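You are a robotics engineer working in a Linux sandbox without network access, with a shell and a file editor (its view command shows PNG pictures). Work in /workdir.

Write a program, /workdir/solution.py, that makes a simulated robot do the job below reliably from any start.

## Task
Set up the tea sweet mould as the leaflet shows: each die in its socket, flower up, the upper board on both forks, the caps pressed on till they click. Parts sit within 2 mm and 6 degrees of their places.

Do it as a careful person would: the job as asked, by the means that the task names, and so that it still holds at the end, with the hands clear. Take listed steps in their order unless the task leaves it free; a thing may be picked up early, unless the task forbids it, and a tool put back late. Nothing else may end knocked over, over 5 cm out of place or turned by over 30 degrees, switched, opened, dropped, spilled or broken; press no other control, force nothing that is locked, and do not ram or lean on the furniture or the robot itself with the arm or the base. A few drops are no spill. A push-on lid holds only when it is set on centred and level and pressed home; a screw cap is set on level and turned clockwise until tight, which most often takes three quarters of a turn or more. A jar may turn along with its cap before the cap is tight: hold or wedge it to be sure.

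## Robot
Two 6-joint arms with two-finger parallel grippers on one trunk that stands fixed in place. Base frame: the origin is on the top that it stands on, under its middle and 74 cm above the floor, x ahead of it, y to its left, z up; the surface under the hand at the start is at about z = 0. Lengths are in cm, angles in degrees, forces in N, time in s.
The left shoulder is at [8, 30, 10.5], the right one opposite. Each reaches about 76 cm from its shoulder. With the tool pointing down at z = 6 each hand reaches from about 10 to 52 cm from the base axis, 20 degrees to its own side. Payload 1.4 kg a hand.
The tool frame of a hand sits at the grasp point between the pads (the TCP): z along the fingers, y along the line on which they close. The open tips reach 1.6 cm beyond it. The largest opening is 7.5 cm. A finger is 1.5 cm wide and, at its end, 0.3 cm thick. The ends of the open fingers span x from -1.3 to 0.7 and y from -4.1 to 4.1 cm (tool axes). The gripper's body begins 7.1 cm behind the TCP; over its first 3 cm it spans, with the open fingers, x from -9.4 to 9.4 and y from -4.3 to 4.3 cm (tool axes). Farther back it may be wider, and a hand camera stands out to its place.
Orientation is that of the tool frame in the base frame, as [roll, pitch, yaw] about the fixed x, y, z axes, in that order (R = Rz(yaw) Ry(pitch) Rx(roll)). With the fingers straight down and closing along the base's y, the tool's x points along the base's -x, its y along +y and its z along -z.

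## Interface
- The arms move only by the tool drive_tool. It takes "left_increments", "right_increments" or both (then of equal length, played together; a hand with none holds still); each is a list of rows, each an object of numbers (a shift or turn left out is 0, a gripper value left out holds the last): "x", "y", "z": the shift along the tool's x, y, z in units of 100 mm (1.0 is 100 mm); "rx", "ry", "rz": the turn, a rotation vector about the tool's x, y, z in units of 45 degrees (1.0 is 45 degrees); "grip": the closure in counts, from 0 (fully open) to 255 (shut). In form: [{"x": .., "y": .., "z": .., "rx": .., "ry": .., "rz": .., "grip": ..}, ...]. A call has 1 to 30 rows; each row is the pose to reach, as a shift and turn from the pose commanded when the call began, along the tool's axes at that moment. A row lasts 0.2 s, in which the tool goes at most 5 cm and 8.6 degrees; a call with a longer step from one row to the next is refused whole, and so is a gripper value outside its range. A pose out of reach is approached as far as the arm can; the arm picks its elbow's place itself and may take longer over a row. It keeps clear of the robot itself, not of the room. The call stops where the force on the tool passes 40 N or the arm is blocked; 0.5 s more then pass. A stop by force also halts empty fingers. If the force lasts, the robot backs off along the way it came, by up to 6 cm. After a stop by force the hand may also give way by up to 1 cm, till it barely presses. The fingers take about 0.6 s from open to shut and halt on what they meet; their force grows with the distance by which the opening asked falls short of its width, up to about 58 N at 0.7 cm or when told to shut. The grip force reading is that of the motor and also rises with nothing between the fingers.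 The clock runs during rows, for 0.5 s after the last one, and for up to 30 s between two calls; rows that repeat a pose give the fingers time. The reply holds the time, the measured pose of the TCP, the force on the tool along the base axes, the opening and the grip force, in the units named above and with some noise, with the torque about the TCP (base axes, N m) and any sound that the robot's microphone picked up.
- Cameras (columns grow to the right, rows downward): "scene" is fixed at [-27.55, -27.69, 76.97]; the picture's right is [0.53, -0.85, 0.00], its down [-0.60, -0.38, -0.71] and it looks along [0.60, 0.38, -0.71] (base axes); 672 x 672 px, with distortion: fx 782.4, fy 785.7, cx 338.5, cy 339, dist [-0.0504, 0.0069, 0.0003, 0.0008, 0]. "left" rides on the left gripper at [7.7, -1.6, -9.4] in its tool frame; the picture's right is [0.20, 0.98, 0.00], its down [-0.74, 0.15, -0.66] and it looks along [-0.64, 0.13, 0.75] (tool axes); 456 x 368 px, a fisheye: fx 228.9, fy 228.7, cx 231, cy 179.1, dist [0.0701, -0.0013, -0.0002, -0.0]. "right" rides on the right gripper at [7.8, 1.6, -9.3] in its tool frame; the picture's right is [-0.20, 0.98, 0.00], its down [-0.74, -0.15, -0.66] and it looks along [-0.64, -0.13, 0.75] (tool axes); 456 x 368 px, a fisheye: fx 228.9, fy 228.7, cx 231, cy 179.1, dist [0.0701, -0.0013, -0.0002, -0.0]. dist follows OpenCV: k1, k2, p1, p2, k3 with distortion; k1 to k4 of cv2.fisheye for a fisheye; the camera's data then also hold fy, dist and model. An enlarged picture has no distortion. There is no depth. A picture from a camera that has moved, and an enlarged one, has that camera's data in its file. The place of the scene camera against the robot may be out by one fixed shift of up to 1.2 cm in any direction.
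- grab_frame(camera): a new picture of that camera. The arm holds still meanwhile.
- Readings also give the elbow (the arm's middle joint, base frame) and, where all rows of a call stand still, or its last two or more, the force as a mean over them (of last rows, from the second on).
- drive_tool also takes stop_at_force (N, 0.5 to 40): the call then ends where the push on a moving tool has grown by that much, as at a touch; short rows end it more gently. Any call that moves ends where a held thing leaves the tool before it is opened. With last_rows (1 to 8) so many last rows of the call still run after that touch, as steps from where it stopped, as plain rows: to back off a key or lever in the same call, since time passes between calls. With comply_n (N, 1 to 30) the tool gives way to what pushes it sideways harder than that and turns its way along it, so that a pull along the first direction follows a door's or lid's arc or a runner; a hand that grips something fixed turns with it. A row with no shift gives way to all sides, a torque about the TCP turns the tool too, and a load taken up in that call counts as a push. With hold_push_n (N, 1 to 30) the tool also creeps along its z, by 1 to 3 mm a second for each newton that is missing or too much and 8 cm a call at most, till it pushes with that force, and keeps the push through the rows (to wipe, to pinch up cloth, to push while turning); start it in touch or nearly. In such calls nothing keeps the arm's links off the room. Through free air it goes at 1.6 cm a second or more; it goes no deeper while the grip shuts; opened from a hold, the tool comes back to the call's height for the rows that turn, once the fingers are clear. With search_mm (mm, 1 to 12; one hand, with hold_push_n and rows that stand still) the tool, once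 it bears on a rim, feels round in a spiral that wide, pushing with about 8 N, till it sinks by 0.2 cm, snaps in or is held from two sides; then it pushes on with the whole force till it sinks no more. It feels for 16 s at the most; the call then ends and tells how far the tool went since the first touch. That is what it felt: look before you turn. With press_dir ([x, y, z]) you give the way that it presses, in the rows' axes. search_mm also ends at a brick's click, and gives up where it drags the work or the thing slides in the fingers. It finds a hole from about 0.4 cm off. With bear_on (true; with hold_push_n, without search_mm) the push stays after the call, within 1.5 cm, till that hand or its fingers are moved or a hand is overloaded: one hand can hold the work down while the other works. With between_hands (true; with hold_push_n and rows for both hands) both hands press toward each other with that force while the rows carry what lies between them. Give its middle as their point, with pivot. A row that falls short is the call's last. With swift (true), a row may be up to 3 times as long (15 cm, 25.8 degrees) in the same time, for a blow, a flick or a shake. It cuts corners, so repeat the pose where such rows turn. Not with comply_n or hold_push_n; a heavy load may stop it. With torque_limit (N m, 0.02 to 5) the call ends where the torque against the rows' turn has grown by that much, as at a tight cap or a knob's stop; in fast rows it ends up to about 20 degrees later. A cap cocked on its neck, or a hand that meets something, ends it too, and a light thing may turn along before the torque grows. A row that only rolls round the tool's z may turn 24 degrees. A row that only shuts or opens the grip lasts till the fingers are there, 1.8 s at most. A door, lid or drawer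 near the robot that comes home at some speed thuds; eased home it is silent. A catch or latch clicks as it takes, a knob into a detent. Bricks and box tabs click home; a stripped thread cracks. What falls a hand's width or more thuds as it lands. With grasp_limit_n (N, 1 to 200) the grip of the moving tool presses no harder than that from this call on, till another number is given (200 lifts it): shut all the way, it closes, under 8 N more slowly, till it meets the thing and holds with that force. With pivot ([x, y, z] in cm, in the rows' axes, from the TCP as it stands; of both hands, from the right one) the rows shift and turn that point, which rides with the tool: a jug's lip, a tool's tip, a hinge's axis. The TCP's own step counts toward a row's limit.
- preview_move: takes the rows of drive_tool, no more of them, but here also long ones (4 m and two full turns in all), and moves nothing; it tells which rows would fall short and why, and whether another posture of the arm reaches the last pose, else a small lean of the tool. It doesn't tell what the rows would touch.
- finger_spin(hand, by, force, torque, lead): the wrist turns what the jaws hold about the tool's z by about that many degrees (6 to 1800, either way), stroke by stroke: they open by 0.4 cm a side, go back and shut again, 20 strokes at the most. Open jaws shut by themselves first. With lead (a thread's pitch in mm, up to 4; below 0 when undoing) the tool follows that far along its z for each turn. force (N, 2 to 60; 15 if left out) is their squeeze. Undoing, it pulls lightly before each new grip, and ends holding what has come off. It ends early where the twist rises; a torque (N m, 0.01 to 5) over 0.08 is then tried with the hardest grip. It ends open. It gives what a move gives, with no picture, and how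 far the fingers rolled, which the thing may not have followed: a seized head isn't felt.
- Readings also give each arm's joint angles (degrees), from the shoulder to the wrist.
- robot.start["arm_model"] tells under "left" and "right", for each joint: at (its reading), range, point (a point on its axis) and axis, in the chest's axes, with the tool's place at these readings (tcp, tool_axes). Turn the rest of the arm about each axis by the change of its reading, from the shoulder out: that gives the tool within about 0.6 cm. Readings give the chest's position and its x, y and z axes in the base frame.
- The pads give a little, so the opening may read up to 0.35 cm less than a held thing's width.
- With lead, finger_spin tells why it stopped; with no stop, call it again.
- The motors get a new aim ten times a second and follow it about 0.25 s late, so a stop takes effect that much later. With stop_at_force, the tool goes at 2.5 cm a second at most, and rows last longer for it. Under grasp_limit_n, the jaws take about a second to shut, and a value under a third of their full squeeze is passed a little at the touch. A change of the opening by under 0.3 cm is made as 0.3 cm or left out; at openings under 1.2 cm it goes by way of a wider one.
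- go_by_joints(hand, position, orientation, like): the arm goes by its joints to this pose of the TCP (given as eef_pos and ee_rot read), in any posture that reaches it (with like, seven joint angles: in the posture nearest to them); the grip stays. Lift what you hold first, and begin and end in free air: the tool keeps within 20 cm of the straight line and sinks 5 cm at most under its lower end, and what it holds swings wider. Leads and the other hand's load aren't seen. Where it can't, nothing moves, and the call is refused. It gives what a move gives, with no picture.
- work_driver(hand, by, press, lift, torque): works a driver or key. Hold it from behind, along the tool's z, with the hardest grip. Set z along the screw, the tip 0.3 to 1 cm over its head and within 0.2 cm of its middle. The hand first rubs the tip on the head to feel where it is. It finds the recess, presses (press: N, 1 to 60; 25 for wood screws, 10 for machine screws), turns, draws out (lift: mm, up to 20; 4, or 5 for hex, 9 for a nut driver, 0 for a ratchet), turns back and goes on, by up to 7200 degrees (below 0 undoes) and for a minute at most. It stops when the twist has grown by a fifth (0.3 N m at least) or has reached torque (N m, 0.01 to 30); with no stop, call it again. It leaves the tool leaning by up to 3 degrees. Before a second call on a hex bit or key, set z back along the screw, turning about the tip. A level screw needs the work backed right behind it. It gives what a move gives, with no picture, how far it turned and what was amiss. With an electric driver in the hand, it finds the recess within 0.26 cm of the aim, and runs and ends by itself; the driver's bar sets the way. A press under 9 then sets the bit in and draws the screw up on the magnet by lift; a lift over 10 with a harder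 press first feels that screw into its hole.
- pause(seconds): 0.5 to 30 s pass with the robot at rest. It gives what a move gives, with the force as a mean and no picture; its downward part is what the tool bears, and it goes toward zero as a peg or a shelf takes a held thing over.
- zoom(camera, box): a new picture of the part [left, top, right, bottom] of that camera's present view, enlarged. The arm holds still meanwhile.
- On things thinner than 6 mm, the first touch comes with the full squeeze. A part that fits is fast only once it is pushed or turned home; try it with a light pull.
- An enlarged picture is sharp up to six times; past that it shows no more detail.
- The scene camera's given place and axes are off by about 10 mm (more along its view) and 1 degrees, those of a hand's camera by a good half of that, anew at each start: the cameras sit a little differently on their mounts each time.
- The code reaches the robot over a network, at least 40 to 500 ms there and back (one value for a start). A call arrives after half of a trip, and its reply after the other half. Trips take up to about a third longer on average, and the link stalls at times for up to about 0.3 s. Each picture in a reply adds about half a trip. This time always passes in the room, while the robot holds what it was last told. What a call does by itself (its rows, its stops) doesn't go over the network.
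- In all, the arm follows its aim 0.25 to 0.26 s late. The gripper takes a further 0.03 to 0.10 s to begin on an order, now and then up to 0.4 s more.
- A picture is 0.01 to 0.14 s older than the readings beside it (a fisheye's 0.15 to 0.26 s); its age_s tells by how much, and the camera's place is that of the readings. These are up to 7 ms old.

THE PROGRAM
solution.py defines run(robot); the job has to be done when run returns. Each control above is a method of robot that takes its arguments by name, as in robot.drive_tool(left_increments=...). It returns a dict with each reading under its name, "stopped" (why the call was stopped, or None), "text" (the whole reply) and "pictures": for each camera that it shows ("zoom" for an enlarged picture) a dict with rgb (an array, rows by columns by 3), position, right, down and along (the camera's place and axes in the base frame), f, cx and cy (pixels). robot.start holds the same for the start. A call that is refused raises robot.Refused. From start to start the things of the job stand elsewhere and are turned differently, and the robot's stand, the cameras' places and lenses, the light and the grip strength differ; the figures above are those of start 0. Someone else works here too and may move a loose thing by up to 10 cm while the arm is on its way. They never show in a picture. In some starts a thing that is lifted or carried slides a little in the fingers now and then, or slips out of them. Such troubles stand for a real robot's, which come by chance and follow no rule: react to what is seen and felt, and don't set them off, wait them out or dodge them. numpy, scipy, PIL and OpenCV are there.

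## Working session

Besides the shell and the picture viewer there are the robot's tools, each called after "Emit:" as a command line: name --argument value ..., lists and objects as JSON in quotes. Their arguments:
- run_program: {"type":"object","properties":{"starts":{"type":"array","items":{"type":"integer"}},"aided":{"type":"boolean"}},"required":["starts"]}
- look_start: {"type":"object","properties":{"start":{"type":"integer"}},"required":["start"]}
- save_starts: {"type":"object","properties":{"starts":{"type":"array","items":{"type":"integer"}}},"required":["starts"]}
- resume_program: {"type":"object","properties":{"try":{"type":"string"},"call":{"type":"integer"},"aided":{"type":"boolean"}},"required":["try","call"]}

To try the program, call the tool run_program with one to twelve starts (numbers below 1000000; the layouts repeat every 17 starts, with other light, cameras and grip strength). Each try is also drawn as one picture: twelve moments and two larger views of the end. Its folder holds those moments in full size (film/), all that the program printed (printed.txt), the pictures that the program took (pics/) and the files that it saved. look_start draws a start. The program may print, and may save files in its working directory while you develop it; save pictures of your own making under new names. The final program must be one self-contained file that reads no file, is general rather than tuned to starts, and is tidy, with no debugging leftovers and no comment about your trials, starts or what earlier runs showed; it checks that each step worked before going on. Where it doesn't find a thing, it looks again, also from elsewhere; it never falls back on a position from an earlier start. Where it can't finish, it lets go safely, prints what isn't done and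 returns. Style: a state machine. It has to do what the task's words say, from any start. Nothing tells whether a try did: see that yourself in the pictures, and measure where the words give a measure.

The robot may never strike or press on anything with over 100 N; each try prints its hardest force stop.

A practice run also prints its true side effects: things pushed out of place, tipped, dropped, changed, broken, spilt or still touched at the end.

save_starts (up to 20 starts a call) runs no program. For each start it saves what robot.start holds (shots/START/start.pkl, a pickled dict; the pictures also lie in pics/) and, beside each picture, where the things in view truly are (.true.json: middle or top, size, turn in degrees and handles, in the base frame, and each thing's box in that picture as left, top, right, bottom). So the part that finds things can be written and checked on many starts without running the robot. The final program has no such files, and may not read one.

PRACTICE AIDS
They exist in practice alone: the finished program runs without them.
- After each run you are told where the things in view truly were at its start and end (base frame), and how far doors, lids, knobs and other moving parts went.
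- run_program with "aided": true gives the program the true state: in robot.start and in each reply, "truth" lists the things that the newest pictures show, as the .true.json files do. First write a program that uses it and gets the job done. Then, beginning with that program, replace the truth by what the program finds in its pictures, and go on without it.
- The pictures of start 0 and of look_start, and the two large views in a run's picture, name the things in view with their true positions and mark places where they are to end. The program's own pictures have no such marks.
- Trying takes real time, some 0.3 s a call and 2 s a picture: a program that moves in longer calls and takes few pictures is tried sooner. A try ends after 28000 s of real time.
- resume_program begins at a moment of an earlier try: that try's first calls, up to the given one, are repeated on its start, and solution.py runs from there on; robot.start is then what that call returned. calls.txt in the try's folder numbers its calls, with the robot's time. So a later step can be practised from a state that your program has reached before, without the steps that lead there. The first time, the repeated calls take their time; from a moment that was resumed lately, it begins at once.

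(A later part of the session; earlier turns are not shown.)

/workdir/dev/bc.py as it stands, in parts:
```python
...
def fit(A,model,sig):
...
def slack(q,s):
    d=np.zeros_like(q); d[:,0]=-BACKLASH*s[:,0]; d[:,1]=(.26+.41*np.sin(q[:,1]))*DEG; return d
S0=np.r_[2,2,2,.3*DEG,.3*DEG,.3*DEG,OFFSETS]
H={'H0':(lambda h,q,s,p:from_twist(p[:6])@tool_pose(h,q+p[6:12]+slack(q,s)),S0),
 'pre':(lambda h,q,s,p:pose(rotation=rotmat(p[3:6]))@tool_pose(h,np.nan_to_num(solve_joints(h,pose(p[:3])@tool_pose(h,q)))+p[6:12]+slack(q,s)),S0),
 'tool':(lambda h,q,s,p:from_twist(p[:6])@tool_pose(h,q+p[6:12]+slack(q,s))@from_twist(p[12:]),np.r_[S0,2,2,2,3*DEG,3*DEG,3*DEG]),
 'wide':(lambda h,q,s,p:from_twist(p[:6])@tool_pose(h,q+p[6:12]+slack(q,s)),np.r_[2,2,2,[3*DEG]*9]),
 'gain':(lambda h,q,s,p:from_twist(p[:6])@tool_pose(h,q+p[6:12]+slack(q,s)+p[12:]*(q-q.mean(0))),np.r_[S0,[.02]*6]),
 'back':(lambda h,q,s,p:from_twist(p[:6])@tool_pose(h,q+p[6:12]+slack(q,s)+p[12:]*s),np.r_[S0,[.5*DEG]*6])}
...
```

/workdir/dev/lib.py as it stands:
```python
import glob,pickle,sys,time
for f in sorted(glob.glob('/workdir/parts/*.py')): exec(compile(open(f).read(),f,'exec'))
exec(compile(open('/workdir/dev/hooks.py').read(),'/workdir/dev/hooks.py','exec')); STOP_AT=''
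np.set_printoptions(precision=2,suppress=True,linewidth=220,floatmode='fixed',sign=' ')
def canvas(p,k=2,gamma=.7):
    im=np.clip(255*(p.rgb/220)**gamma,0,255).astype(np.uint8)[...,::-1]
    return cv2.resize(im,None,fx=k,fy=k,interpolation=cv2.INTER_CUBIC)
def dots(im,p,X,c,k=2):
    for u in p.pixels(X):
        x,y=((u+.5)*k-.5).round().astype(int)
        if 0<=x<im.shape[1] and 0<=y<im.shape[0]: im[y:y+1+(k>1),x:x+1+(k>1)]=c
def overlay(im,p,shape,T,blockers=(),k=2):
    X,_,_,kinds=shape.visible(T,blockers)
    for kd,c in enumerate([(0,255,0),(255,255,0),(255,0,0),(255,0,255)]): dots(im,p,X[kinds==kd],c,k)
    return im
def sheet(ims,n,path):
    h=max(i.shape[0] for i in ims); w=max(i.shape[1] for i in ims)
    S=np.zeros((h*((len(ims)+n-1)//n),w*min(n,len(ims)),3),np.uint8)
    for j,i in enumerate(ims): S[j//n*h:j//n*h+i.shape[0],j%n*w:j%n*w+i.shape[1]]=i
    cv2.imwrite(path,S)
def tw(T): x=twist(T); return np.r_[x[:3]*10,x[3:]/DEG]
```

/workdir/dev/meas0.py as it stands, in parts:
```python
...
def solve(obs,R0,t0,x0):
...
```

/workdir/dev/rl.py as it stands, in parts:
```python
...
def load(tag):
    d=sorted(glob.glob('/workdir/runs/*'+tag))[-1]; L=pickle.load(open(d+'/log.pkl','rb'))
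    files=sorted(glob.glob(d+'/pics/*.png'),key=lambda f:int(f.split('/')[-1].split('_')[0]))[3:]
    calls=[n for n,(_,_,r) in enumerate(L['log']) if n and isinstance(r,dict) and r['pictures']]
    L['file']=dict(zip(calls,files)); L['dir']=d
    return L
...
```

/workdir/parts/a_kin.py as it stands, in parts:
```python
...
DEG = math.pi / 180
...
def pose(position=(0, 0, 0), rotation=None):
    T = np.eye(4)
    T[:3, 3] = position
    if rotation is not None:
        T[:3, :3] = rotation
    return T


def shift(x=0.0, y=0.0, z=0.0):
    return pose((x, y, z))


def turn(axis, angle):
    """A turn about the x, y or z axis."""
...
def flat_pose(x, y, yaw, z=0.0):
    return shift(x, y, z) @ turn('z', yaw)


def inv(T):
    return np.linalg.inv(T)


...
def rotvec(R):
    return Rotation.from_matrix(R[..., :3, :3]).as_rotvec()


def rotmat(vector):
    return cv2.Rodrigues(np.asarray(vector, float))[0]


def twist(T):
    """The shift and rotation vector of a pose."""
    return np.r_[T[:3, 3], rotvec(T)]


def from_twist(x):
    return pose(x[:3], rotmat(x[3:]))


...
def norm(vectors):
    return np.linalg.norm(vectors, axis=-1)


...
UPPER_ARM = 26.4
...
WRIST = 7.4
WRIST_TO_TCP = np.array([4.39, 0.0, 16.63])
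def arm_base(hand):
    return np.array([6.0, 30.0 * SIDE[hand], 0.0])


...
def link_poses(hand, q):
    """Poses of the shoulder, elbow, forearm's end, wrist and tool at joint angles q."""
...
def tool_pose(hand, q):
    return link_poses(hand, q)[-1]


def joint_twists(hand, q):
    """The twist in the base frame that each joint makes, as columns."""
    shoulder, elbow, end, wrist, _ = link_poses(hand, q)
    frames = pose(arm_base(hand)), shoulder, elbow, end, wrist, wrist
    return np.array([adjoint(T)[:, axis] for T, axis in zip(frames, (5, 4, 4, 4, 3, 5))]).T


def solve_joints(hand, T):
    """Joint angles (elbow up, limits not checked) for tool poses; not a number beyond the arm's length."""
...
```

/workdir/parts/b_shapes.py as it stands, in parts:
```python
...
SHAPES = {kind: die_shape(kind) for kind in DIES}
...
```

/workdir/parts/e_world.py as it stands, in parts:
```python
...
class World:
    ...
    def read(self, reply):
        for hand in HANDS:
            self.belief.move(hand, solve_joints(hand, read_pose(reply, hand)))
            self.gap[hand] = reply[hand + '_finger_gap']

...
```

```bash
cd /workdir/dev && python - <<'E'
from bc import *
np.set_printoptions(precision=1)
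AA=pickle.load(open('/tmp/bc.pkl','rb')); A=[a for a in AA if a['run'].endswith('t15') and a['hand']=='right'][0]
c,p,(e,r),m=fit(A,*H['H0']); print(p[:3],p[3:]/DEG,m[:3],m[3:]/DEG)
for o,a,b in list(zip(A['obs'],e,r))[:70]: print(o['n'],o['key'][0][:7],o['key'][1],np.round(o['q']/DEG).astype(int),'%.0f'%b,a[:3]*10,a[3:]/DEG)
E
```

```text
[-0.0 -0.0 -1.9] [-0.5 -0.0 -0.0  0.0 -0.8 -0.8 11.5 -2.7 -1.4] [-0.1  0.1 -0.1] [ 0.5  0.7  0.2]
36 lower b 0 [33 -5 86 67 12 79] 33 [ -6.9 -11.1  -3.0] [ 0.0 -0.0 -0.2]
36 upper b 0 [33 -5 86 67 12 79] 20 [-3.8 -7.2 -1.0] [ 0.2  0.1 -0.1]
37 round d 0 [33 -5 86 67 12 79] 22 [-8.3 -3.6 -0.5] [ 0.4  0.2 -0.2]
37 diamond 0 [33 -5 86 67 12 79] 20 [ 1.9 10.6 -1.5] [-0.8 -1.3  0.4]
37 fork 1 0 [33 -5 86 67 12 79] 16 [18.0 -4.0 -1.5] [ 0.9  0.3 -0.7]
41 lower b 0 [ 24  20  78  57   9  64] 12 [-2.9 -3.4 -1.1] [ 0.3  0.3 -0.1]
41 upper b 0 [ 24  20  78  57   9  64] 4 [ 1.3  0.5 -1.2] [ 0.4  0.2 -0.0]
41 diamond 0 [ 24  20  78  57   9  64] 5 [-0.3  2.3 -1.1] [-0.7 -0.9  0.3]
41 cap 2 0 [ 24  20  78  57   9  64] 3 [ 1.4 -1.5 -2.6] [ 2.0 -2.1 -3.0]
44 cap 2 0 [-30  16  66  79  20  88] 7 [ 3.8  3.5  0.1] [ 0.8 -0.5 -1.3]
50 square  0 [ 54  39  59  60  -6 -32] 6 [-2.8 -1.7  1.3] [ 0.0  0.9  0.3]
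50 lower b 0 [ 54  39  59  60  -6 -32] 15 [-4.3 -6.0  1.4] [-0.3 -0.4 -0.0]
50 oval di 0 [ 54  39  59  60  -6 -32] 3 [-1.5 -3.0  1.5] [ 0.7 -0.8  0.2]
53 square  0 [ 56  38  62  56  -6 -31] 4 [-2.3  1.0  2.3] [ 0.0  0.8  0.1]
55 square  0 [ 56  37  71  48  -6 -31] 3 [-1.4  0.2  1.8] [-0.2  0.5 -0.3]
62 lower b 0 [32 27 73 55 -1 -9] 8 [-1.3 -2.2 -0.7] [ 0.2  0.1 -0.1]
68 lower b 0 [ 31  29  75  52  -1 -10] 2 [-0.3 -0.1 -0.4] [ 0.3 -0.0  0.0]
80 lower b 0 [ 31  30  74  51  -1 -10] 2 [-0.0  0.1 -0.4] [ 0.3  0.0  0.1]
86 lower b 0 [ 31  30  73  52  -1 -10] 3 [ 0.5  0.3 -0.9] [ 0.1 -0.0  0.0]
89 lower b 0 [ 31  30  76  49  -1 -10] 4 [ 0.3  0.3 -1.2] [ 0.3 -0.0  0.1]
93 lower b 0 [ 31  30  70  55  -1 -10] 3 [ 0.6  0.5 -1.1] [ 0.2 -0.0  0.0]
97 hexagon 0 [ 70 -17 127  50  14  51] 1 [-0.1 -0.5 -0.3] [-0.5 -0.1  0.1]
97 upper b 0 [ 70 -17 127  50  14  51] 9 [ 6.6  3.1 -0.1] [-0.5 -0.5 -0.2]
100 hexagon 0 [ 71 -17 128  49  14  51] 1 [ 0.4 -0.5 -0.2] [-0.6 -0.1 -0.1]
102 hexagon 0 [ 71 -15 135  41  14  51] 2 [ 1.4  0.1 -0.8] [-0.4 -0.1 -0.0]
110 lower b 0 [ 19  38  55  62   4   7] 28 [ 7.4  7.4 -1.6] [-0.2 -0.1  0.3]
115 lower b 0 [ 19  41  58  56   4   7] 30 [ 7.0  8.3 -1.2] [-0.3 -0.0  0.3]
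118 lower b 0 [ 19  40  62  53   3   7] 29 [ 6.4  8.3 -1.9] [-0.2  0.0  0.2]
122 lower b 0 [ 19  41  55  59   3   7] 33 [ 7.0  9.5 -1.7] [-0.2 -0.1  0.3]
126 diamond 0 [ 10  19  90  42   9  21] 6 [ 0.6 -1.4  1.9] [-0.0 -0.2  0.1]
126 lower b 0 [ 10  19  90  42   9  21] 5 [-2.0 -0.5  1.4] [ 0.3  0.1  0.2]
126 upper b 0 [ 10  19  90  42   9  21] 11 [ 2.8  4.0  0.4] [ 0.2 -0.1 -0.1]
129 diamond 0 [ 10  16  96  39   9  21] 2 [ 0.5  0.9  1.4] [ 0.2 -0.3 -0.3]
131 diamond 0 [  10   17  103   31    9   21] 1 [ 0.4  0.1  0.1] [ 0.2 -0.0 -0.3]
139 lower b 0 [ 14  37  57  56   5   9] 27 [ 6.4  7.5 -0.5] [-0.4  0.3  0.5]
145 lower b 0 [ 14  41  57  52   5   9] 32 [ 8.1  8.9 -0.3] [-0.3  0.2  0.4]
148 lower b 0 [ 14  41  61  48   5   8] 31 [ 7.2  8.7 -0.2] [-0.2  0.2  0.5]
152 lower b 0 [ 14  42  52  56   4   8] 35 [ 7.8 10.0 -0.7] [-0.3  0.3  0.5]
156 oval di 0 [ 57  48  45  52   8  13] 17 [ 3.2 -5.2  0.3] [-0.0  0.5 -0.0]
159 oval di 0 [ 59  45  53  48   9  15] 5 [-3.2  0.5  2.6] [-0.0  0.3 -0.2]
162 oval di 0 [ 60  43  62  40   9  16] 6 [-3.1  1.0  2.1] [ 0.1  0.5 -0.2]
173 lower b 0 [ 30  30  70  61  25  65] 5 [-0.2 -1.6 -0.3] [-0.8  0.1 -0.4]
179 lower b 0 [ 29  32  73  54  25  65] 5 [-0.2  0.1  0.0] [-0.8 -0.1 -0.2]
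182 lower b 0 [ 29  32  76  51  25  65] 6 [ 0.4 -0.2 -0.7] [-0.8 -0.1 -0.4]
186 lower b 0 [ 29  32  70  58  25  65] 7 [ 0.7  0.4 -0.5] [-0.9 -0.2 -0.1]
190 round d 0 [  7 -27 134  68   0  24] 2 [-0.9  0.1  1.5] [-0.0  0.7  0.3]
190 upper b 0 [  7 -27 134  68   0  24] 2 [ 0.6 -0.0 -1.2] [-0.3  0.0 -0.2]
193 round d 0 [  4 -29 138  66   0  22] 5 [ 1.3 -0.4  0.4] [-0.1  0.8  0.3]
202 round d 0 [ -3   2 127  75  -5  12] 4 [-2.1  0.6  3.4] [ 0.0  1.2 -0.0]
202 upper b 0 [ -3   2 127  75  -5  12] 3 [-0.3 -1.0 -1.3] [-0.4  0.6 -0.5]
205 round d 0 [ -3   2 130  74  -6  12] 2 [-1.6  0.4  2.8] [ 0.1  1.4 -0.0]
207 round d 0 [ -3   7 134  64  -5  13] 4 [ 0.1  0.0 -0.3] [-0.4  2.1  0.0]
216 lower b 1 [ 57  29  84  59  38 -85] 5 [ 0.3 -1.1  2.6] [-0.7 -0.8 -0.0]
222 lower b 1 [ 58  31  86  56  37 -84] 6 [ 0.4 -0.6  2.9] [-0.6 -0.9 -0.1]
228 lower b 1 [ 58  31  86  56  37 -84] 5 [ 0.2 -0.8  2.4] [-0.6 -0.9  0.0]
231 lower b 1 [ 58  32  89  53  37 -84] 4 [-0.0 -0.2  1.2] [-0.7 -0.6 -0.1]
235 lower b 1 [ 58  30  85  57  37 -84] 6 [ 0.7 -0.9  2.8] [-0.8 -0.9 -0.1]
240 fork 2 0 [-30  23  91  56  12 -97] 8 [ 1.4 -2.7  1.6] [ 1.1 -0.3 -0.2]
240 fork 1 0 [-30  23  91  56  12 -97] 1 [ 0.9  0.1  0.7] [ 0.2  0.4  0.6]
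243 fork 2 0 [-29  27  87  56  13 -95] 2 [-0.2  0.3  0.7] [ 1.1 -0.3 -0.0]
245 fork 2 0 [-29  28  93  48  12 -96] 1 [ 0.3  0.4 -0.1] [ 0.0 -0.2 -0.1]
257 lower b 2 [  7  16  76  67 -10  35] 13 [ 1.1  3.2  2.0] [-0.5  0.6  0.5]
257 upper b 0 [  7  16  76  67 -10  35] 7 [ 1.4  1.9  0.1] [-0.8  0.4 -0.0]
257 fork 1 0 [  7  16  76  67 -10  35] 10 [ 6.2 -3.9 -0.3] [ 0.6 -0.1 -0.5]
257 cap 2 0 [  7  16  76  67 -10  35] 6 [ 3.4  0.9  0.3] [-4.6 -0.8 -1.5]
261 lower b 2 [  0  23  74  78 -44  58] 25 [ 4.8  6.7  0.6] [-0.3  0.4  0.1]
267 lower b 2 [-16  34  57  69 -40  30] 52 [ 11.6  13.5   1.6] [ 0.1  0.4  0.9]
275 fork 1 0 [-15  43  56  67  -1 -35] 31 [-11.9   4.4  -0.4] [ 0.4  0.5  0.5]
275 upper b 0 [-15  43  56  67  -1 -35] 49 [15.9 14.9 -2.2] [ 0.1 -0.1  0.4]
275 cap 1 0 [-15  43  56  67  -1 -35] 7 [ 5.8 -0.2 -1.3] [ 0.3  1.6 -2.2]
```

```bash
cd /workdir/dev && cat > bc2.py <<'E'
from bc import *
np.set_printoptions(precision=1)
AA=pickle.load(open('/tmp/bc.pkl','rb'))
def fk(h,q,d):
    q=q.T; X=[from_twist(x) for x in d]
    return pose(arm_base(h))@turn('z',q[0])@X[0]@shift(2,0,10.5)@turn('y',q[1])@X[1]@shift(z=UPPER_ARM)@turn('y',q[2])@shift(-6,0,24.5)@X[2]@turn('y',q[3])@shift(z=WRIST)@X[3]@turn('x',q[4])@X[4]@turn('z',q[5])@pose(WRIST_TO_TCP)@X[5]
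def one(k):
    def m(h,q,s,p):
        d=np.zeros((6,6)); d[k,:3]=p[12:].reshape(-1,3); return from_twist(p[:6])@fk(h,q+p[6:12]+slack(q,s),d)
    return m,np.r_[S0,[3]*(3*len(k))]
def share(h,q,s,p):
    T=tool_pose(h,q+p[6:12]+slack(q,s)); T0=tool_pose(h,q+p[6:12]*(1,1,1,0,0,0)+slack(q,s)); T[:,:3,3]=T0[:,:3,3]+p[12]*(T-T0)[:,:3,3]; return from_twist(p[:6])@T
if __name__=='__main__':
  for tag in('t15','t32'):
    A=[a for a in AA if a['run'].endswith(tag) and a['hand']=='right'][0]
    for k in ([0],[1],[2],[3],[4],[0,1,2,3,4,5],None):
        c,p,(e,r),m=fit(A,*(one(k) if k else (share,np.r_[S0,1]))); print(k,'%.0f'%c,p[:3],p[3:12]/DEG,p[12:],flush=True)
E
python bc2.py
```

```text
[0] 2870 [-0.0 -0.0 -0.6] [-0.6  0.0 -0.0 -0.0 -0.5 -0.9 11.0 -2.7 -1.0] [-0.6 -1.5 -1.3]
[1] 2436 [-0.0 -0.0 -0.0] [-0.4 -0.1 -0.0  0.0 -1.1 -1.1 12.3 -2.7 -0.9] [ 0.9 -1.4 -2.3]
[2] 2892 [-0.0 -0.0 -1.9] [-0.5 -0.1 -0.0 -0.0 -0.8  0.1 10.6 -2.8 -0.9] [-0.3 -1.4 -0.3]
[3] 2917 [-0.0 -0.0 -2.1] [-0.6 -0.2 -0.0  0.0 -0.6 -0.3 10.8 -2.9 -1.0] [ 0.2 -1.6 -0.5]
[4] 3143 [-0.0 -0.0 -2.0] [-0.5 -0.0 -0.0  0.0 -0.9 -0.8 11.6 -2.8 -1.4] [-0.1 -0.1  0.1]
[0, 1, 2, 3, 4, 5] 2311 [-0.0 -0.0 -0.0] [-0.4  0.1 -0.0  0.0  0.1  0.1  9.7 -2.5 -1.9] [-0.6 -0.4 -0.1  0.4 -0.4 -2.3 -1.2 -0.4 -0.4 -0.2 -0.4  0.1 -0.2  0.1 -0.1  0.0  0.2 -0.1]
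None 3232 [-0.0 -0.0 -2.1] [-0.5 -0.1 -0.0  0.0 -1.0 -0.8 11.7 -2.9 -1.6] [ 1.0]
[0] 3994 [-0.1  0.1 -0.5] [-0.6 -0.2 -0.0 -0.0 -0.8  0.1 10.9 -2.8 -1.8] [ 0.4  0.0 -1.2]
[1] 3243 [ 1.6  0.3 -0.6] [-0.5 -0.0  0.0  0.0 -1.2 -1.2 12.5 -2.5 -2.0] [ 0.6 -0.6 -1.7]
[2] 3907 [-0.0 -0.0 -1.8] [-0.6 -0.1 -0.0 -0.0 -0.7  0.1 10.6 -2.8 -1.9] [-0.4  0.1  0.2]
[3] 3981 [-0.0 -0.0 -1.9] [-0.6 -0.2  0.0  0.0 -0.7 -0.1 10.9 -2.8 -1.6] [-0.2 -0.1 -0.2]
[4] 4020 [ 0.4  0.1 -1.7] [-0.5 -0.1  0.0  0.0 -0.7 -0.1 10.9 -2.7 -1.9] [-0.2  0.1  0.1]
[0, 1, 2, 3, 4, 5] 3143 [-0.0  0.0 -0.3] [-0.5  0.1  0.0  0.0  0.1  0.1  9.8 -2.6 -1.9] [-0.1 -0.1 -0.6 -0.1 -0.1 -1.9 -1.3 -0.1 -0.5 -0.1 -0.1 -0.5 -0.1 -0.1  0.2  0.2 -0.1  0.2]
None 4080 [ 0.5 -0.2 -1.7] [-0.5 -0.2 -0.0 -0.0 -0.7  0.0 10.8 -2.8 -1.9] [ 1.0]
```

```bash
cd /workdir/dev && python - <<'E'
from bc2 import *
def aff(h,q,s,p):
    T=from_twist(p[:6])@tool_pose(h,q+p[6:12]+slack(q,s)); T[:,:3,3]+=(tool_pose(h,q)[:,:3,3]-(40,-20,10))@p[12:].reshape(3,3).T/100; return T
for tag in('t15','t32'):
    A=[a for a in AA if a['run'].endswith(tag) and a['hand']=='right'][0]
    c,p,(e,r),m=fit(A,aff,np.r_[S0,[10]*9]); print('%.0f'%c,p[:3],p[3:12]/DEG,p[12:]); print(np.round(r).astype(int))
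L=pickle.load(open('/workdir/runs/018_start15/log.pkl','rb'))
for n in (0,30,60,108,124,137):
    while 'chest position' not in L['log'][n][2]: n+=1
    r=L['log'][n][2]; print(n,r['chest position'],r['right_eef_pos'],r['right_joint angles'],r['right_elbow'])
E
```

```text
2102 [-0.0 -0.0 -1.8] [-0.5  0.4  0.0 -0.0 -0.5 -1.3 11.4 -2.5 -0.3] [-8.6  2.8  0.8 -1.2 -0.4  0.9  1.4  0.2  0.1]
[  5   2  46   5   3   8   3   3   1   4   4   9   3   3   2   4   2   2   2   3   3   2  44   2   3  10   8   7  11   3  15   8   4   2   4   3   3   6  15   4   4   5   7   8   6   2  30   3   4  33   1   5   4   5
   4   3   5   3   8   2   2  14   1   5   2   6   8   4  14  12   4   2  16   4   2   2   3   4   4  24   8   2  14  14  51   2  15  20   4   5   3   3   4   3   3   8  26  26   4  18   2   4   4   6  34   1   1   2
   5   2   2   7   4   1   1   2   9   9   9   9   9  24   2  29]
3504 [ 0.9  0.7 -1.9] [-0.4  0.3  0.0  0.0 -0.2 -2.0 12.1 -2.3 -2.0] [-6.8 -0.6  2.1 -0.7 -1.4  0.2  1.9  0.1 -0.0]
[  13    3    8   35    7   12   18   15    4    2    5   13   27    4   11    2    3    2    2    8    1    1    2    2    2    2    5    1    3   30    3    5   19   15   16   12   13    5    3   15    7    4    2
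    3    2    3    3    4    2  218  219  194   16   21   22   22   21    2   31    2    3   26   27   27   26    2   10    3    3    8    6    5    2    2    4    2    3    3   13   16   16    3    3    2    1    2
    2    3   45   14    2    7   41    1    8   19   27   25   12    8    7    1    2    2    2    2   30   10    1    2    2    3    3    4    1    1    6    2    2    2    2    3    2    3    3   12    6    9   15
   13    4    3  145    3   30    4    1   20    2   17   14    4    8   17   24   15    1    1    1    4    3    3    2    4    3    2    1    2   20   21   22   20   20   11    4   46]
0 [0.0, -0.01, 10.5] [41.04, -29.58, 13.09] [0.5, 23.8, 0.0, 73.8, 78.4, 89.7, 0.4] [18.7, -29.9, 34.7]
30 [0.0, -0.01, 10.5] [15.91, -47.41, 22.89] [-60.2, -22.4, 0.0, 98.5, 80.0, 90.2, -0.2] [2.02, -23.0, 34.88]
60 [0.0, -0.01, 10.5] [44.66, -6.5, 12.27] [31.9, 26.6, 0.0, 73.1, 55.2, 89.3, -9.1] [17.69, -22.7, 34.11]
108 [0.0, -0.01, 10.5] [53.02, -14.62, 12.66] [18.7, 37.9, 0.0, 54.9, 61.5, 93.5, 6.9] [23.2, -24.2, 31.3]
124 [0.0, -0.01, 10.5] [49.29, -23.4, 9.83] [10.2, 19.3, 0.0, 90.2, 41.8, 99.3, 20.7] [16.49, -28.1, 35.37]
137 [0.0, -0.01, 10.5] [55.65, -18.23, 13.02] [14.1, 36.7, 0.0, 57.4, 55.6, 94.8, 8.9] [23.2, -25.7, 31.7]
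```

```bash
cd /workdir/dev && ls ../shots/15 ../shots/15/pics; python - <<'E'
import json,glob
print(open(glob.glob('/workdir/shots/15/pics/*scene.true.json')[0]).read()[:700])
E
```

```text
../shots/15:
pics
start.pkl

../shots/15/pics:
000_left.json
000_left.png
000_left.true.json
000_right.json
000_right.png
000_right.true.json
000_scene.json
000_scene.png
000_scene.true.json
{"time_s": 0.0, "things": [{"name": "lower die board", "centre": [48.7, -12.3, 4.3], "size": [35.6, 7.2, 8.7], "yaw": -47.0, "tilt": 0, "foot_top_z": [0.0, 8.7], "box": [216, 275, 328, 394]}, {"name": "round sweet die", "centre": [17.6, -27.6, 2.0], "size": [3.2, 3.2, 4.0], "yaw": 85.0, "tilt": 0, "foot_top_z": [0.0, 4.0], "box": [361, 425, 376, 446]}, {"name": "square sweet die", "centre": [35.2, 6.8, 2.0], "size": [2.6, 2.6, 4.0], "yaw": 89.0, "tilt": 0, "foot_top_z": [0.0, 4.0], "box": [194, 381, 210, 400]}, {"name": "oval sweet die", "centre": [37.0, 13.2, 2.0], "size": [2.4, 3.8, 4.0], "yaw": -146.0, "tilt": 0, "foot_top_z": [0.0, 4.0], "box": [163, 378, 183, 398]}, {"name": "hexagonal 
```

```bash
cd /workdir/dev && cat > bc3.py <<'E'
from bc2 import *
import json
def truth(s): return json.load(open('/workdir/shots/%d/pics/000_scene.true.json'%(s%17)))['things']
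def absolute(A,upto=1e9):
    s=int(A['run'].split('start')[1]); TH=truth(s); out=[]
    M=A['mount']@from_twist(fit(A,*H['H0'])[3])
    for o in A['obs']:
        name=o['key'][0].split()[0]
        if o['key'][1] or name in('cap','round') or o['n']>upto: continue
        R=tool_pose(A['hand'],o['q'])
        C=[flat_pose(*t['centre'][:2],t['yaw']*DEG)@S@inv(M@o['T']) for t in TH if name[:4] in t['name'] for S in SHAPES[name].symmetries]
        if not C: continue
        T=min(C,key=lambda T:norm(twist(inv(R)@T)*(1,1,1,20,20,20))); out.append((o,R,T))
    return out
if __name__=='__main__':
    A=[a for a in AA if a['run'].endswith('t15') and a['hand']=='right'][0]; last=0
    for o,R,T in absolute(A):
        if o['n']-last>6 or o['n']==last: print(o['n'],o['key'][0][:5],np.round(o['q']/DEG).astype(int),R[:3,3].round(),'dp',(T-R)[:3,3],'dr tool',rotvec(inv(R)@T)/DEG,'dq',(solve_joints('right',T)-o['q'])/DEG); last=o['n']
E
python bc3.py
```

```text
36 lower [33 -5 86 67 12 79] [ 35.0 -10.0  25.0] dp [ 0.3 -2.2 -2.8] dr tool [ 9.5  4.3 -3.4] dq [-5.2  6.3 -3.7  7.1 -4.2 -6.3]
36 upper [33 -5 86 67 12 79] [ 35.0 -10.0  25.0] dp [ 0.6 -2.0 -3.0] dr tool [ 9.8  4.0 -3.1] dq [-5.1  6.8 -3.7  6.7 -3.8 -5.9]
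50 squar [ 54  39  59  60  -6 -32] [ 35.0  10.0  10.0] dp [ 0.9 -3.8 -2.2] dr tool [-7.7  6.9  0.3] dq [-4.6  5.4 -5.6 10.9 -3.8 -5.5]
50 lower [ 54  39  59  60  -6 -32] [ 35.0  10.0  10.0] dp [ 1.0 -3.9 -2.1] dr tool [-7.8  7.3  0.2] dq [-4.6  6.0 -7.1 12.2 -3.6 -5.6]
50 oval  [ 54  39  59  60  -6 -32] [ 35.0  10.0  10.0] dp [ 1.0 -3.6 -2.1] dr tool [-8.0  8.8  0.3] dq [ -4.0   8.9 -12.1  15.6  -2.7  -5.1]
62 lower [32 27 73 55 -1 -9] [45.0 -6.0 12.0] dp [-0.7 -2.3 -2.0] dr tool [-3.9 10.2 -1.1] dq [-2.7  7.0 -8.0 11.9 -2.8 -4.1]
80 lower [ 31  30  74  51  -1 -10] [46.0 -7.0 10.0] dp [-0.9 -2.3 -2.0] dr tool [-4.1 10.3 -0.8] dq [-2.7  6.9 -8.0 12.2 -2.8 -3.8]
89 lower [ 31  30  76  49  -1 -10] [46.0 -6.0  9.0] dp [-0.9 -2.3 -1.9] dr tool [-4.2 10.2 -0.9] dq [-2.6  6.8 -8.1 12.3 -2.8 -3.8]
97 hexag [ 70 -17 127  50  14  51] [15.0 -7.0  9.0] dp [ 1.1 -4.6 -1.9] dr tool [ 5.7  8.6 -3.4] dq [ -9.3   1.7   1.8   5.1  -4.7 -10.5]
97 upper [ 70 -17 127  50  14  51] [15.0 -7.0  9.0] dp [ 1.1 -4.4 -1.8] dr tool [ 5.7  8.2 -3.0] dq [-8.8  1.6  1.5  5.2 -4.4 -9.7]
110 lower [ 19  38  55  62   4   7] [ 53.0 -15.0  13.0] dp [-2.4 -1.4 -1.9] dr tool [-1.1 10.6 -1.5] dq [-1.4  4.9 -5.7 11.2 -2.7 -2.5]
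118 lower [ 19  40  62  53   3   7] [ 54.0 -14.0   8.0] dp [-2.3 -1.7 -1.8] dr tool [-1.1 10.5 -1.5] dq [-1.7  5.0 -6.1 11.5 -2.6 -2.7]
126 diamo [ 10  19  90  42   9  21] [ 49.0 -23.0  10.0] dp [-1.1 -0.8 -2.4] dr tool [ 1.5 10.3 -3.3] dq [-1.5  7.2 -7.2 10.0 -2.6 -3.3]
126 lower [ 10  19  90  42   9  21] [ 49.0 -23.0  10.0] dp [-1.1 -0.8 -2.3] dr tool [ 1.8 10.4 -2.9] dq [-1.4  7.4 -7.6 10.6 -2.4 -2.7]
126 upper [ 10  19  90  42   9  21] [ 49.0 -23.0  10.0] dp [-1.0 -0.8 -2.3] dr tool [ 1.6 10.6 -2.8] dq [-1.6  7.6 -8.0 10.8 -2.6 -2.8]
139 lower [ 14  37  57  56   5   9] [ 56.0 -18.0  13.0] dp [-2.4 -1.3 -2.3] dr tool [-0.4 10.1 -1.5] dq [-1.5  4.1 -4.1 10.0 -2.4 -2.2]
148 lower [ 14  41  61  48   5   8] [ 57.0 -18.0   8.0] dp [-2.4 -1.4 -2.3] dr tool [-0.5 10.4 -1.4] dq [-1.5  4.7 -5.4 10.9 -2.4 -2.2]
156 oval  [ 57  48  45  52   8  13] [ 38.0  17.0  11.0] dp [ 0.6 -3.9 -3.1] dr tool [ 0.1 10.6 -2.6] dq [-3.6  4.8 -5.2 10.5 -3.7 -4.7]
173 lower [ 30  30  70  61  25  65] [ 48.0 -10.0  12.0] dp [-1.1 -2.2 -2.1] dr tool [ 6.9  6.0 -5.6] dq [-2.7  5.1 -4.9  8.4 -2.9 -4.6]
182 lower [ 29  32  76  51  25  65] [ 49.0 -10.0   8.0] dp [-1.0 -2.3 -2.2] dr tool [ 7.0  6.2 -5.4] dq [-2.9  5.3 -5.6  9.0 -3.2 -4.5]
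190 upper [  7 -27 134  68   0  24] [ 19.0 -27.0   8.0] dp [-0.7 -0.3 -0.3] dr tool [ 1.7  9.9 -1.1] dq [-2.7  8.7 -2.7  3.8 -2.2 -3.9]
202 upper [ -3   2 127  75  -5  12] [ 18.0 -28.0   6.0] dp [ 0.6  0.3  1.6] dr tool [-0.2  9.6 -0.2] dq [-0.4  8.6 -7.3  8.1 -1.9 -1.6]
240 fork  [-30  23  91  56  12 -97] [ 38.0 -58.0   9.0] dp [-0.0  2.2 -1.9] dr tool [-10.6  -3.8  -3.7] dq [ 1.8  7.6 -8.7 12.6 -2.4  0.2]
240 fork  [-30  23  91  56  12 -97] [ 38.0 -58.0   9.0] dp [-0.4  2.2 -1.7] dr tool [-10.1  -3.4  -2.9] dq [ 1.7  6.5 -7.3 11.8 -2.1  0.9]
257 upper [  7  16  76  67 -10  35] [ 44.0 -20.0  18.0] dp [-1.2 -0.5 -1.4] dr tool [ 3.3  8.8  0.7] dq [-1.4  6.0 -5.6  9.3 -2.6 -2.6]
257 fork  [  7  16  76  67 -10  35] [ 44.0 -20.0  18.0] dp [-1.4 -0.8 -1.3] dr tool [  3.4  10.1   0.1] dq [-2.0  7.0 -7.3 11.3 -3.3 -4.0]
275 fork  [-15  43  56  67  -1 -35] [ 51.0 -44.0   8.0] dp [-2.7  1.0 -1.1] dr tool [-8.0  7.6 -0.4] dq [-0.4  5.5 -7.4 12.7 -2.3 -1.2]
275 upper [-15  43  56  67  -1 -35] [ 51.0 -44.0   8.0] dp [-2.7  1.0 -0.9] dr tool [-7.6  7.3 -0.2] dq [-0.3  4.7 -6.3 12.0 -2.1 -0.8]
320 upper [ 19  15  97  43   2   0] [ 44.0 -17.0   9.0] dp [-0.5 -1.4 -1.9] dr tool [-2.3 10.5 -1.2] dq [-2.5  8.0 -8.3 10.7 -3.0 -3.5]
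571 upper [  34   -5  125   46   17 -100] [ 36.0 -21.0   8.0] dp [ 0.7 -2.3 -2.4] dr tool [-9.8 -4.4 -3.9] dq [-6.1  8.1 -4.9  6.1 -3.0 -7.3]
```

```bash
cd /workdir/dev && python - <<'E'
from bc3 import *
for tag in ('t15','t32'):
    A=[a for a in AA if a['run'].endswith(tag) and a['hand']=='right'][0]; last=0
    X=absolute(A); q=np.array([o['q'] for o,_,_ in X]); s=np.array([o['s'] for o,_,_ in X]); T=np.array([t for _,_,t in X])
    f=lambda p:pose(rotation=rotmat(p[3:]))@tool_pose('right',q+np.r_[0,0,0,p[:3]]+slack(q,s))
    r=least_squares(lambda p:rotvec(inv(f(p))@T).ravel()/DEG,np.zeros(6),loss='cauchy',f_scale=.5); print(r.x/DEG)
    C=(T-tool_pose('right',q+np.r_[0,0,0,r.x[:3]]+slack(q,s)))[:,:3,3]; W=link_poses('right',q)[2][:,:3,3]
    for (o,R,_),c,w,e in zip(X,C,W,r.fun.reshape(-1,3)):
        if o['n']-last>7: print(o['n'],o['key'][0][:5],np.round(o['q']/DEG).astype(int),w.round(),c,e); last=o['n']
E
```

```text
[ 9.6 -2.5 -1.9 -0.2  0.3 -0.7]
36 lower [33 -5 86 67 12 79] [ 25.0 -17.0  47.0] [ 3.9 -0.6 -0.9] [ 0.0  0.1 -0.3]
50 squar [ 54  39  59  60  -6 -32] [ 32.0   6.0  33.0] [ 3.7 -0.9 -1.2] [-0.1 -0.5  0.0]
62 lower [32 27 73 55 -1 -9] [39.0 -9.0 36.0] [ 3.1 -0.7 -0.9] [ 0.2  0.4 -0.1]
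80 lower [ 31  30  74  51  -1 -10] [41.0 -9.0 33.0] [ 2.9 -0.8 -0.9] [ 0.1  0.5  0.1]
89 lower [ 31  30  76  49  -1 -10] [41.0 -9.0 32.0] [ 2.9 -0.8 -0.9] [ 0.1  0.4  0.0]
97 hexag [ 70 -17 127  50  14  51] [ 13.0 -12.0  33.0] [ 3.2 -0.8 -1.2] [-0.3  0.2 -0.2]
110 lower [ 19  38  55  62   4   7] [ 47.0 -16.0  36.0] [ 1.6 -0.8 -0.7] [-0.0 -0.1  0.3]
118 lower [ 19  40  62  53   3   7] [ 48.0 -16.0  31.0] [ 1.8 -0.9 -0.7] [ 0.0 -0.2  0.2]
126 diamo [ 10  19  90  42   9  21] [ 41.0 -24.0  33.0] [ 3.0 -0.8 -1.1] [ 0.0 -0.2 -0.4]
139 lower [ 14  37  57  56   5   9] [ 47.0 -20.0  36.0] [ 1.6 -0.8 -0.8] [ 0.1 -0.5  0.4]
148 lower [ 14  41  61  48   5   8] [ 49.0 -19.0  31.0] [ 1.6 -0.9 -0.8] [ 0.2 -0.3  0.4]
156 oval  [ 57  48  45  52   8  13] [ 32.0   9.0  33.0] [ 3.2 -0.9 -1.1] [ 0.1 -0.2 -0.3]
173 lower [ 30  30  70  61  25  65] [ 41.0 -10.0  35.0] [ 2.9 -0.8 -0.9] [-0.9 -0.4 -0.0]
182 lower [ 29  32  76  51  25  65] [ 42.0 -10.0  31.0] [ 2.9 -0.8 -0.9] [-0.9 -0.2  0.0]
190 upper [  7 -27 134  68   0  24] [ 21.0 -28.0  32.0] [ 3.4 -0.5 -1.1] [-0.1 -0.3  0.1]
202 upper [ -3   2 127  75  -5  12] [ 32.0 -31.0  26.0] [ 3.8 -0.4 -1.0] [ 0.4 -0.8  0.0]
240 fork  [-30  23  91  56  12 -97] [ 38.0 -49.0  31.0] [ 2.7 -0.3 -0.8] [-0.8 -0.3 -0.4]
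257 upper [  7  16  76  67 -10  35] [ 39.0 -26.0  41.0] [ 2.8 -0.7 -0.8] [-0.5 -0.7  0.0]
275 fork  [-15  43  56  67  -1 -35] [ 50.0 -41.0  32.0] [ 1.1 -0.5 -0.6] [-0.3  0.4  0.3]
320 upper [ 19  15  97  43   2   0] [ 38.0 -19.0  32.0] [ 3.5 -0.7 -0.9] [-0.0  0.1  0.3]
571 upper [  34   -5  125   46   17 -100] [ 26.0 -17.0  30.0] [ 4.0 -0.8 -1.2] [-0.3 -0.2 -0.0]
[ 9.8 -2.6 -2.5 -0.2  0.2 -0.5]
40 lower [-22  -3  99  67 -47  29] [ 30.0 -40.0  40.0] [ 4.2 -0.6 -0.8] [ 0.9  0.4  0.2]
50 squar [ 56  37  62  58  -6 -30] [ 30.0   5.0  34.0] [ 4.0 -0.9 -1.2] [-0.1 -0.4 -0.4]
65 lower [32 28 69 57 -1 -9] [39.0 -9.0 37.0] [ 2.9 -0.7 -0.9] [ 0.1  0.2 -0.0]
76 lower [ 31  29  75  50  -1 -10] [40.0 -9.0 33.0] [ 2.9 -0.7 -0.9] [ 0.2  0.2  0.1]
87 hexag [ 70 -18 127  51  13  50] [ 12.0 -12.0  33.0] [ 3.1 -0.7 -1.2] [-0.2  0.1  0.0]
101 lower [ 19  39  52  63   3   7] [ 47.0 -16.0  36.0] [ 1.5 -0.6 -0.7] [ 0.0  0.0  0.2]
113 lower [ 19  41  57  57   3   6] [ 48.0 -16.0  33.0] [ 1.6 -0.8 -0.7] [ 0.1  0.0  0.2]
127 diamo [ 10  19  90  42   9  21] [ 41.0 -24.0  33.0] [ 3.0 -0.5 -1.0] [-0.1 -0.2 -0.5]
173 oval  [ 64  43  54  56 -16 -43] [ 26.0  10.0  33.0] [12.4 -2.4 -1.4] [-1.4  0.3 -2.5]
210 upper [  0  -4 128  75  -5  15] [ 30.0 -30.0  28.0] [ 3.8 -0.3 -1.2] [ 0.2 -0.7 -0.1]
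242 fork  [-30  23  91  56  12 -96] [ 38.0 -49.0  31.0] [ 2.7 -0.3 -0.7] [-0.8 -0.5 -0.5]
287 fork  [-9 22 89 42 28 57] [ 42.0 -36.0  32.0] [ 2.5 -0.8 -0.8] [ 0.0  1.0  0.3]
474 upper [ 75  11 103  55   3  -8] [ 14.0   1.0  32.0] [ 3.9 -0.8 -1.2] [-0.0  0.1  0.4]
495 upper [  55   13  105   51    1   71] [25.0 -3.0 30.0] [ 4.1 -0.5 -1.0] [ 0.0 -0.0  0.3]
693 upper [  18    0  116   45   20   63] [ 31.0 -22.0  32.0] [ 4.1 -0.5 -1.2] [ 0.2 -0.1 -0.0]
```

```bash
cd /workdir/dev && python - <<'E'
from bc3 import *
for tag,h in (('t27','left'),('t19','right')):
    A=[a for a in AA if a['run'].endswith(tag) and a['hand']==h][0]; last=0
    X=absolute(A); q=np.array([o['q'] for o,_,_ in X]); s=np.array([o['s'] for o,_,_ in X]); T=np.array([t for _,_,t in X])
    f=lambda p:pose(rotation=rotmat(p[3:]))@tool_pose(h,q+np.r_[0,0,0,p[:3]]+slack(q,s))
    r=least_squares(lambda p:rotvec(inv(f(p))@T).ravel()/DEG,np.zeros(6),loss='cauchy',f_scale=.5); print(r.x/DEG)
    C=(T-tool_pose(h,q+np.r_[0,0,0,r.x[:3]]+slack(q,s)))[:,:3,3]; W=link_poses(h,q)[2][:,:3,3]
    for (o,R,_),c,w,e in zip(X,C,W,r.fun.reshape(-1,3)):
        if o['n']-last>15: print(o['n'],o['key'][0][:5],np.round(o['q']/DEG).astype(int),w.round(),c); last=o['n']
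E
```

```text
[ 4.6  0.7  1.4  0.1 -1.1  0.2]
27 lower [ 16 -17 117  65  44 -34] [ 25.0  35.0  38.0] [ 1.7 -0.1 -0.3]
43 oval  [ 62 -13 109  77  10 -31] [ 16.0  49.0  39.0] [ 1.6  0.6 -1.0]
64 hexag [105 -25 122  81 -12  73] [  2.0  45.0  38.0] [ 1.1  0.4 -0.9]
82 lower [-72 -32 126  62 -26  76] [ 10.0  18.0  37.0] [ 1.6 -0.3 -0.4]
99 lower [-17  29  72  66   4  24] [ 44.0  18.0  35.0] [ 1.9 -0.0 -0.4]
126 lower [-29  36  59  70  -3 -15] [ 43.0   9.0  36.0] [ 1.9 -0.0 -0.5]
157 lower [-35  36  59  67  -7 -29] [ 41.0   5.0  35.0] [ 1.9  0.0 -0.3]
174 hexag [  3  32  73  56   5  17] [ 47.0  32.0  32.0] [ 1.9  0.2 -0.3]
190 lower [-23  30  75  66  14  72] [ 43.0  14.0  32.0] [ 1.8 -0.0 -0.4]
221 lower [-41  39  55  64  -7 -23] [ 39.0   2.0  35.0] [ 1.8 -0.0 -0.6]
237 lower [-40  38  60  60  -7 -24] [ 39.0   2.0  34.0] [ 1.9 -0.0 -0.5]
304 upper [-78  28  79  68   1  11] [14.0 -9.0 32.0] [ 1.9 -0.2 -1.0]
320 lower [-12  29  67  80   0  83] [ 45.0  22.0  37.0] [ 1.8  0.0 -0.4]
336 lower [-13  29  76  72  -1  83] [ 45.0  21.0  33.0] [ 1.9  0.0 -0.4]
357 upper [-47  16 102  67 -12  49] [ 29.0   5.0  29.0] [ 1.9 -0.0 -0.7]
402 lower [-54  -5 116  48 -46  76] [ 21.0  10.0  34.0] [ 1.9  0.0 -0.3]
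421 lower [-10  23  77  62  -2  -5] [ 43.0  24.0  37.0] [ 1.9 -0.1 -0.3]
471 lower [-22   5  73  69  -3  24] [ 31.0  20.0  48.0] [ 1.9 -0.2 -0.3]
[ 2.7  1.0 -2.2  0.2 -1.3  0.6]
34 lower [ 35 -32 103  80   1  83] [ 14.0 -25.0  47.0] [ 0.8  0.4 -0.2]
53 lower [  6  31  54  74 -26  84] [ 45.0 -26.0  42.0] [ 0.6  0.8  0.4]
69 hexag [78 20 90 67 -1 98] [ 13.0   5.0  32.0] [ 0.7  0.5 -0.9]
88 lower [20 14 99 65 -1 -2] [ 37.0 -18.0  32.0] [ 1.1  0.6 -0.3]
105 lower [20 14 96 68 -1 -2] [ 38.0 -18.0  33.0] [ 1.0  0.6 -0.3]
183 diamo [ 81  34  67  66 -19 -58] [ 13.0  12.0  34.0] [ 0.7  0.6 -0.9]
200 lower [ 13  -4 113  59  15  56] [ 30.0 -24.0  35.0] [ 1.0  0.5 -0.3]
255 fork  [-22  18  96  64  -1  43] [ 38.0 -43.0  31.0] [ 1.0  0.4 -0.2]
330 upper [-19  -5 127  57   1 -60] [ 28.0 -38.0  29.0] [ 1.1  0.3 -0.4]
392 upper [ 47   5 112  58  -5 -36] [26.0 -9.0 31.0] [ 0.9  0.6 -0.4]
```

```bash
cd /workdir/dev && python - <<'E'
from bc3 import *
rows=[]
for tag,h,c0 in (('t15','right',(4.1,-.8,-1.2)),('t32','right',(4.1,-.8,-1.2)),('t27','left',(1.9,0,-.4))):
    A=[a for a in AA if a['run'].endswith(tag) and a['hand']==h][0]; last=0; c0=np.array(c0)
    X=absolute(A); q=np.array([o['q'] for o,_,_ in X]); s=np.array([o['s'] for o,_,_ in X]); T=np.array([t for _,_,t in X])
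    f=lambda p:pose(rotation=rotmat(p[3:]))@tool_pose(h,q+np.r_[0,0,0,p[:3]]+slack(q,s))
    r=least_squares(lambda p:rotvec(inv(f(p))@T).ravel()/DEG,np.zeros(6),loss='cauchy',f_scale=.5)
    C=(T-tool_pose(h,q+np.r_[0,0,0,r.x[:3]]+slack(q,s)))[:,:3,3]; lq=0
    for (o,R,_),c in zip(X,C):
        if norm(o['q']-lq)>.3 and c[0]<6:
            lq=o['q']; e=np.linalg.solve(joint_twists(h,lq),np.r_[c0,0,0,0])/DEG; ex=(solve_joints(h,pose(c0)@R)-lq)/DEG; ss=c[0]/c0[0]; got=(solve_joints(h,pose(ss*c0)@R)-lq)/DEG
            if tag!='t27' or norm(e)>8: rows.append((round(ss,2),tag,int(lq[2]/DEG),'lin %.0f max %.0f exact %.0f'%(norm(e),abs(e).max(),norm(ex)),'got %.1f'%norm(got),got))
for r in sorted(rows,key=lambda r:r[0]): print(*r)
E
```

```text
0.26 t15 56 lin 24 max 20 exact 39 got 6.8 [ 0.1  3.6 -5.5  1.9  0.0  0.1]
0.37 t32 52 lin 21 max 16 exact 31 got 8.5 [-0.9  4.5 -6.7  2.1 -0.4 -0.8]
0.38 t15 57 lin 19 max 15 exact 26 got 8.0 [-0.8  4.4 -6.3  1.8 -0.4 -0.7]
0.4 t15 54 lin 20 max 15 exact 27 got 8.5 [-1.0  4.6 -6.7  2.0 -0.4 -0.9]
0.48 t32 52 lin 17 max 13 exact 23 got 9.0 [-1.4  5.1 -6.9  1.7 -0.6 -1.2]
0.59 t27 121 lin 10 max 7 exact 10 got 5.7 [-4.0 -0.4  0.7  0.5 -0.1 -4.0]
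0.61 t32 88 lin 14 max 11 exact 16 got 9.2 [-0.1  6.0 -7.0  0.9 -0.0 -0.1]
0.65 t32 90 lin 14 max 10 exact 15 got 9.7 [ 1.2  6.1 -7.2  1.3  0.2  1.2]
0.66 t15 90 lin 14 max 10 exact 15 got 9.9 [ 1.3  6.2 -7.3  1.3  0.2  1.3]
0.69 t15 75 lin 13 max 9 exact 14 got 9.5 [-1.3  6.4 -6.7  0.5 -0.5 -1.2]
0.7 t15 69 lin 13 max 8 exact 14 got 9.4 [-2.4  5.5 -6.7  0.1 -0.8 -2.5]
0.7 t32 69 lin 13 max 9 exact 14 got 9.7 [-2.6  5.7 -6.9  1.2 -1.1 -2.3]
0.72 t32 89 lin 13 max 9 exact 14 got 10.0 [-1.5  6.6 -7.2  0.5 -0.7 -1.3]
0.73 t15 90 lin 13 max 9 exact 14 got 10.0 [-1.5  6.6 -7.2  0.4 -0.7 -1.3]
0.75 t15 73 lin 12 max 8 exact 14 got 10.0 [-2.7  5.9 -7.0  1.1 -1.2 -2.5]
0.75 t32 126 lin 17 max 11 exact 16 got 12.4 [-8.0  1.5  1.2 -4.3 -2.9 -7.6]
0.77 t15 126 lin 17 max 11 exact 16 got 12.5 [-8.1  1.5  1.2 -4.4 -2.9 -7.7]
0.77 t15 44 lin 11 max 7 exact 14 got 9.9 [-3.3  5.0 -6.9  1.6 -1.9 -2.7]
0.78 t32 102 lin 13 max 9 exact 13 got 10.3 [-1.7  6.9 -7.3  0.1 -0.8 -1.5]
0.79 t15 78 lin 12 max 8 exact 13 got 10.0 [-2.6  6.4 -6.8  0.1 -1.1 -2.4]
0.82 t27 125 lin 11 max 7 exact 10 got 8.4 [ 5.2  0.5  0.8 -3.5  2.2  5.2]
0.83 t15 134 lin 14 max 10 exact 14 got 11.6 [-3.1  8.6 -2.8 -5.7 -0.2 -3.1]
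0.86 t15 96 lin 12 max 8 exact 13 got 10.9 [-2.6  7.2 -7.3 -0.0 -1.1 -2.3]
0.86 t32 116 lin 11 max 8 exact 11 got 9.6 [-2.0  7.2 -1.5 -5.6 -0.4 -1.9]
0.9 t15 58 lin 10 max 6 exact 12 got 10.3 [-4.0  5.3 -6.5  1.7 -1.5 -3.8]
0.92 t15 126 lin 13 max 10 exact 13 got 11.8 [-1.2  9.0 -7.3 -1.6  0.5 -1.1]
0.92 t32 128 lin 13 max 10 exact 13 got 11.7 [-1.6  9.1 -6.6 -2.4  0.5 -1.5]
0.93 t27 67 lin 8 max 6 exact 9 got 8.1 [ 0.5  4.7 -6.4  1.7  0.0  0.5]
0.95 t32 103 lin 11 max 7 exact 11 got 10.0 [-6.7  1.5  0.9 -2.6 -1.2 -6.6]
0.95 t27 54 lin 8 max 6 exact 9 got 8.6 [ 1.4  4.5 -6.7  2.1  0.5  1.3]
0.96 t15 85 lin 11 max 6 exact 11 got 10.2 [-5.3  5.2 -2.0 -4.0 -2.8 -4.6]
0.97 t15 125 lin 13 max 7 exact 13 got 12.4 [-5.7  7.0 -3.9 -4.7 -1.4 -5.8]
0.97 t32 62 lin 10 max 5 exact 11 got 10.2 [-4.5  5.2 -6.0  1.4 -1.7 -4.1]
0.97 t27 68 lin 8 max 6 exact 9 got 8.3 [ 0.9  4.7 -6.4  2.0  0.1  1.0]
0.99 t27 59 lin 9 max 7 exact 10 got 9.5 [ 1.1  5.1 -7.5  2.4  0.3  1.1]
0.99 t27 71 lin 8 max 7 exact 9 got 8.9 [-0.1  5.0 -7.1  2.1 -0.0 -0.1]
1.0 t32 115 lin 12 max 8 exact 12 got 11.9 [-3.5  8.3 -6.0 -3.5 -1.2 -3.5]
1.01 t15 62 lin 9 max 5 exact 9 got 9.4 [-4.5  4.6 -5.2  0.1 -2.6 -3.7]
1.01 t32 104 lin 11 max 6 exact 10 got 10.5 [-6.2  4.7 -3.2 -1.5 -1.2 -6.1]
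1.02 t32 98 lin 11 max 8 exact 11 got 11.2 [ 1.5  8.4 -5.6 -4.2  0.4  2.0]
```

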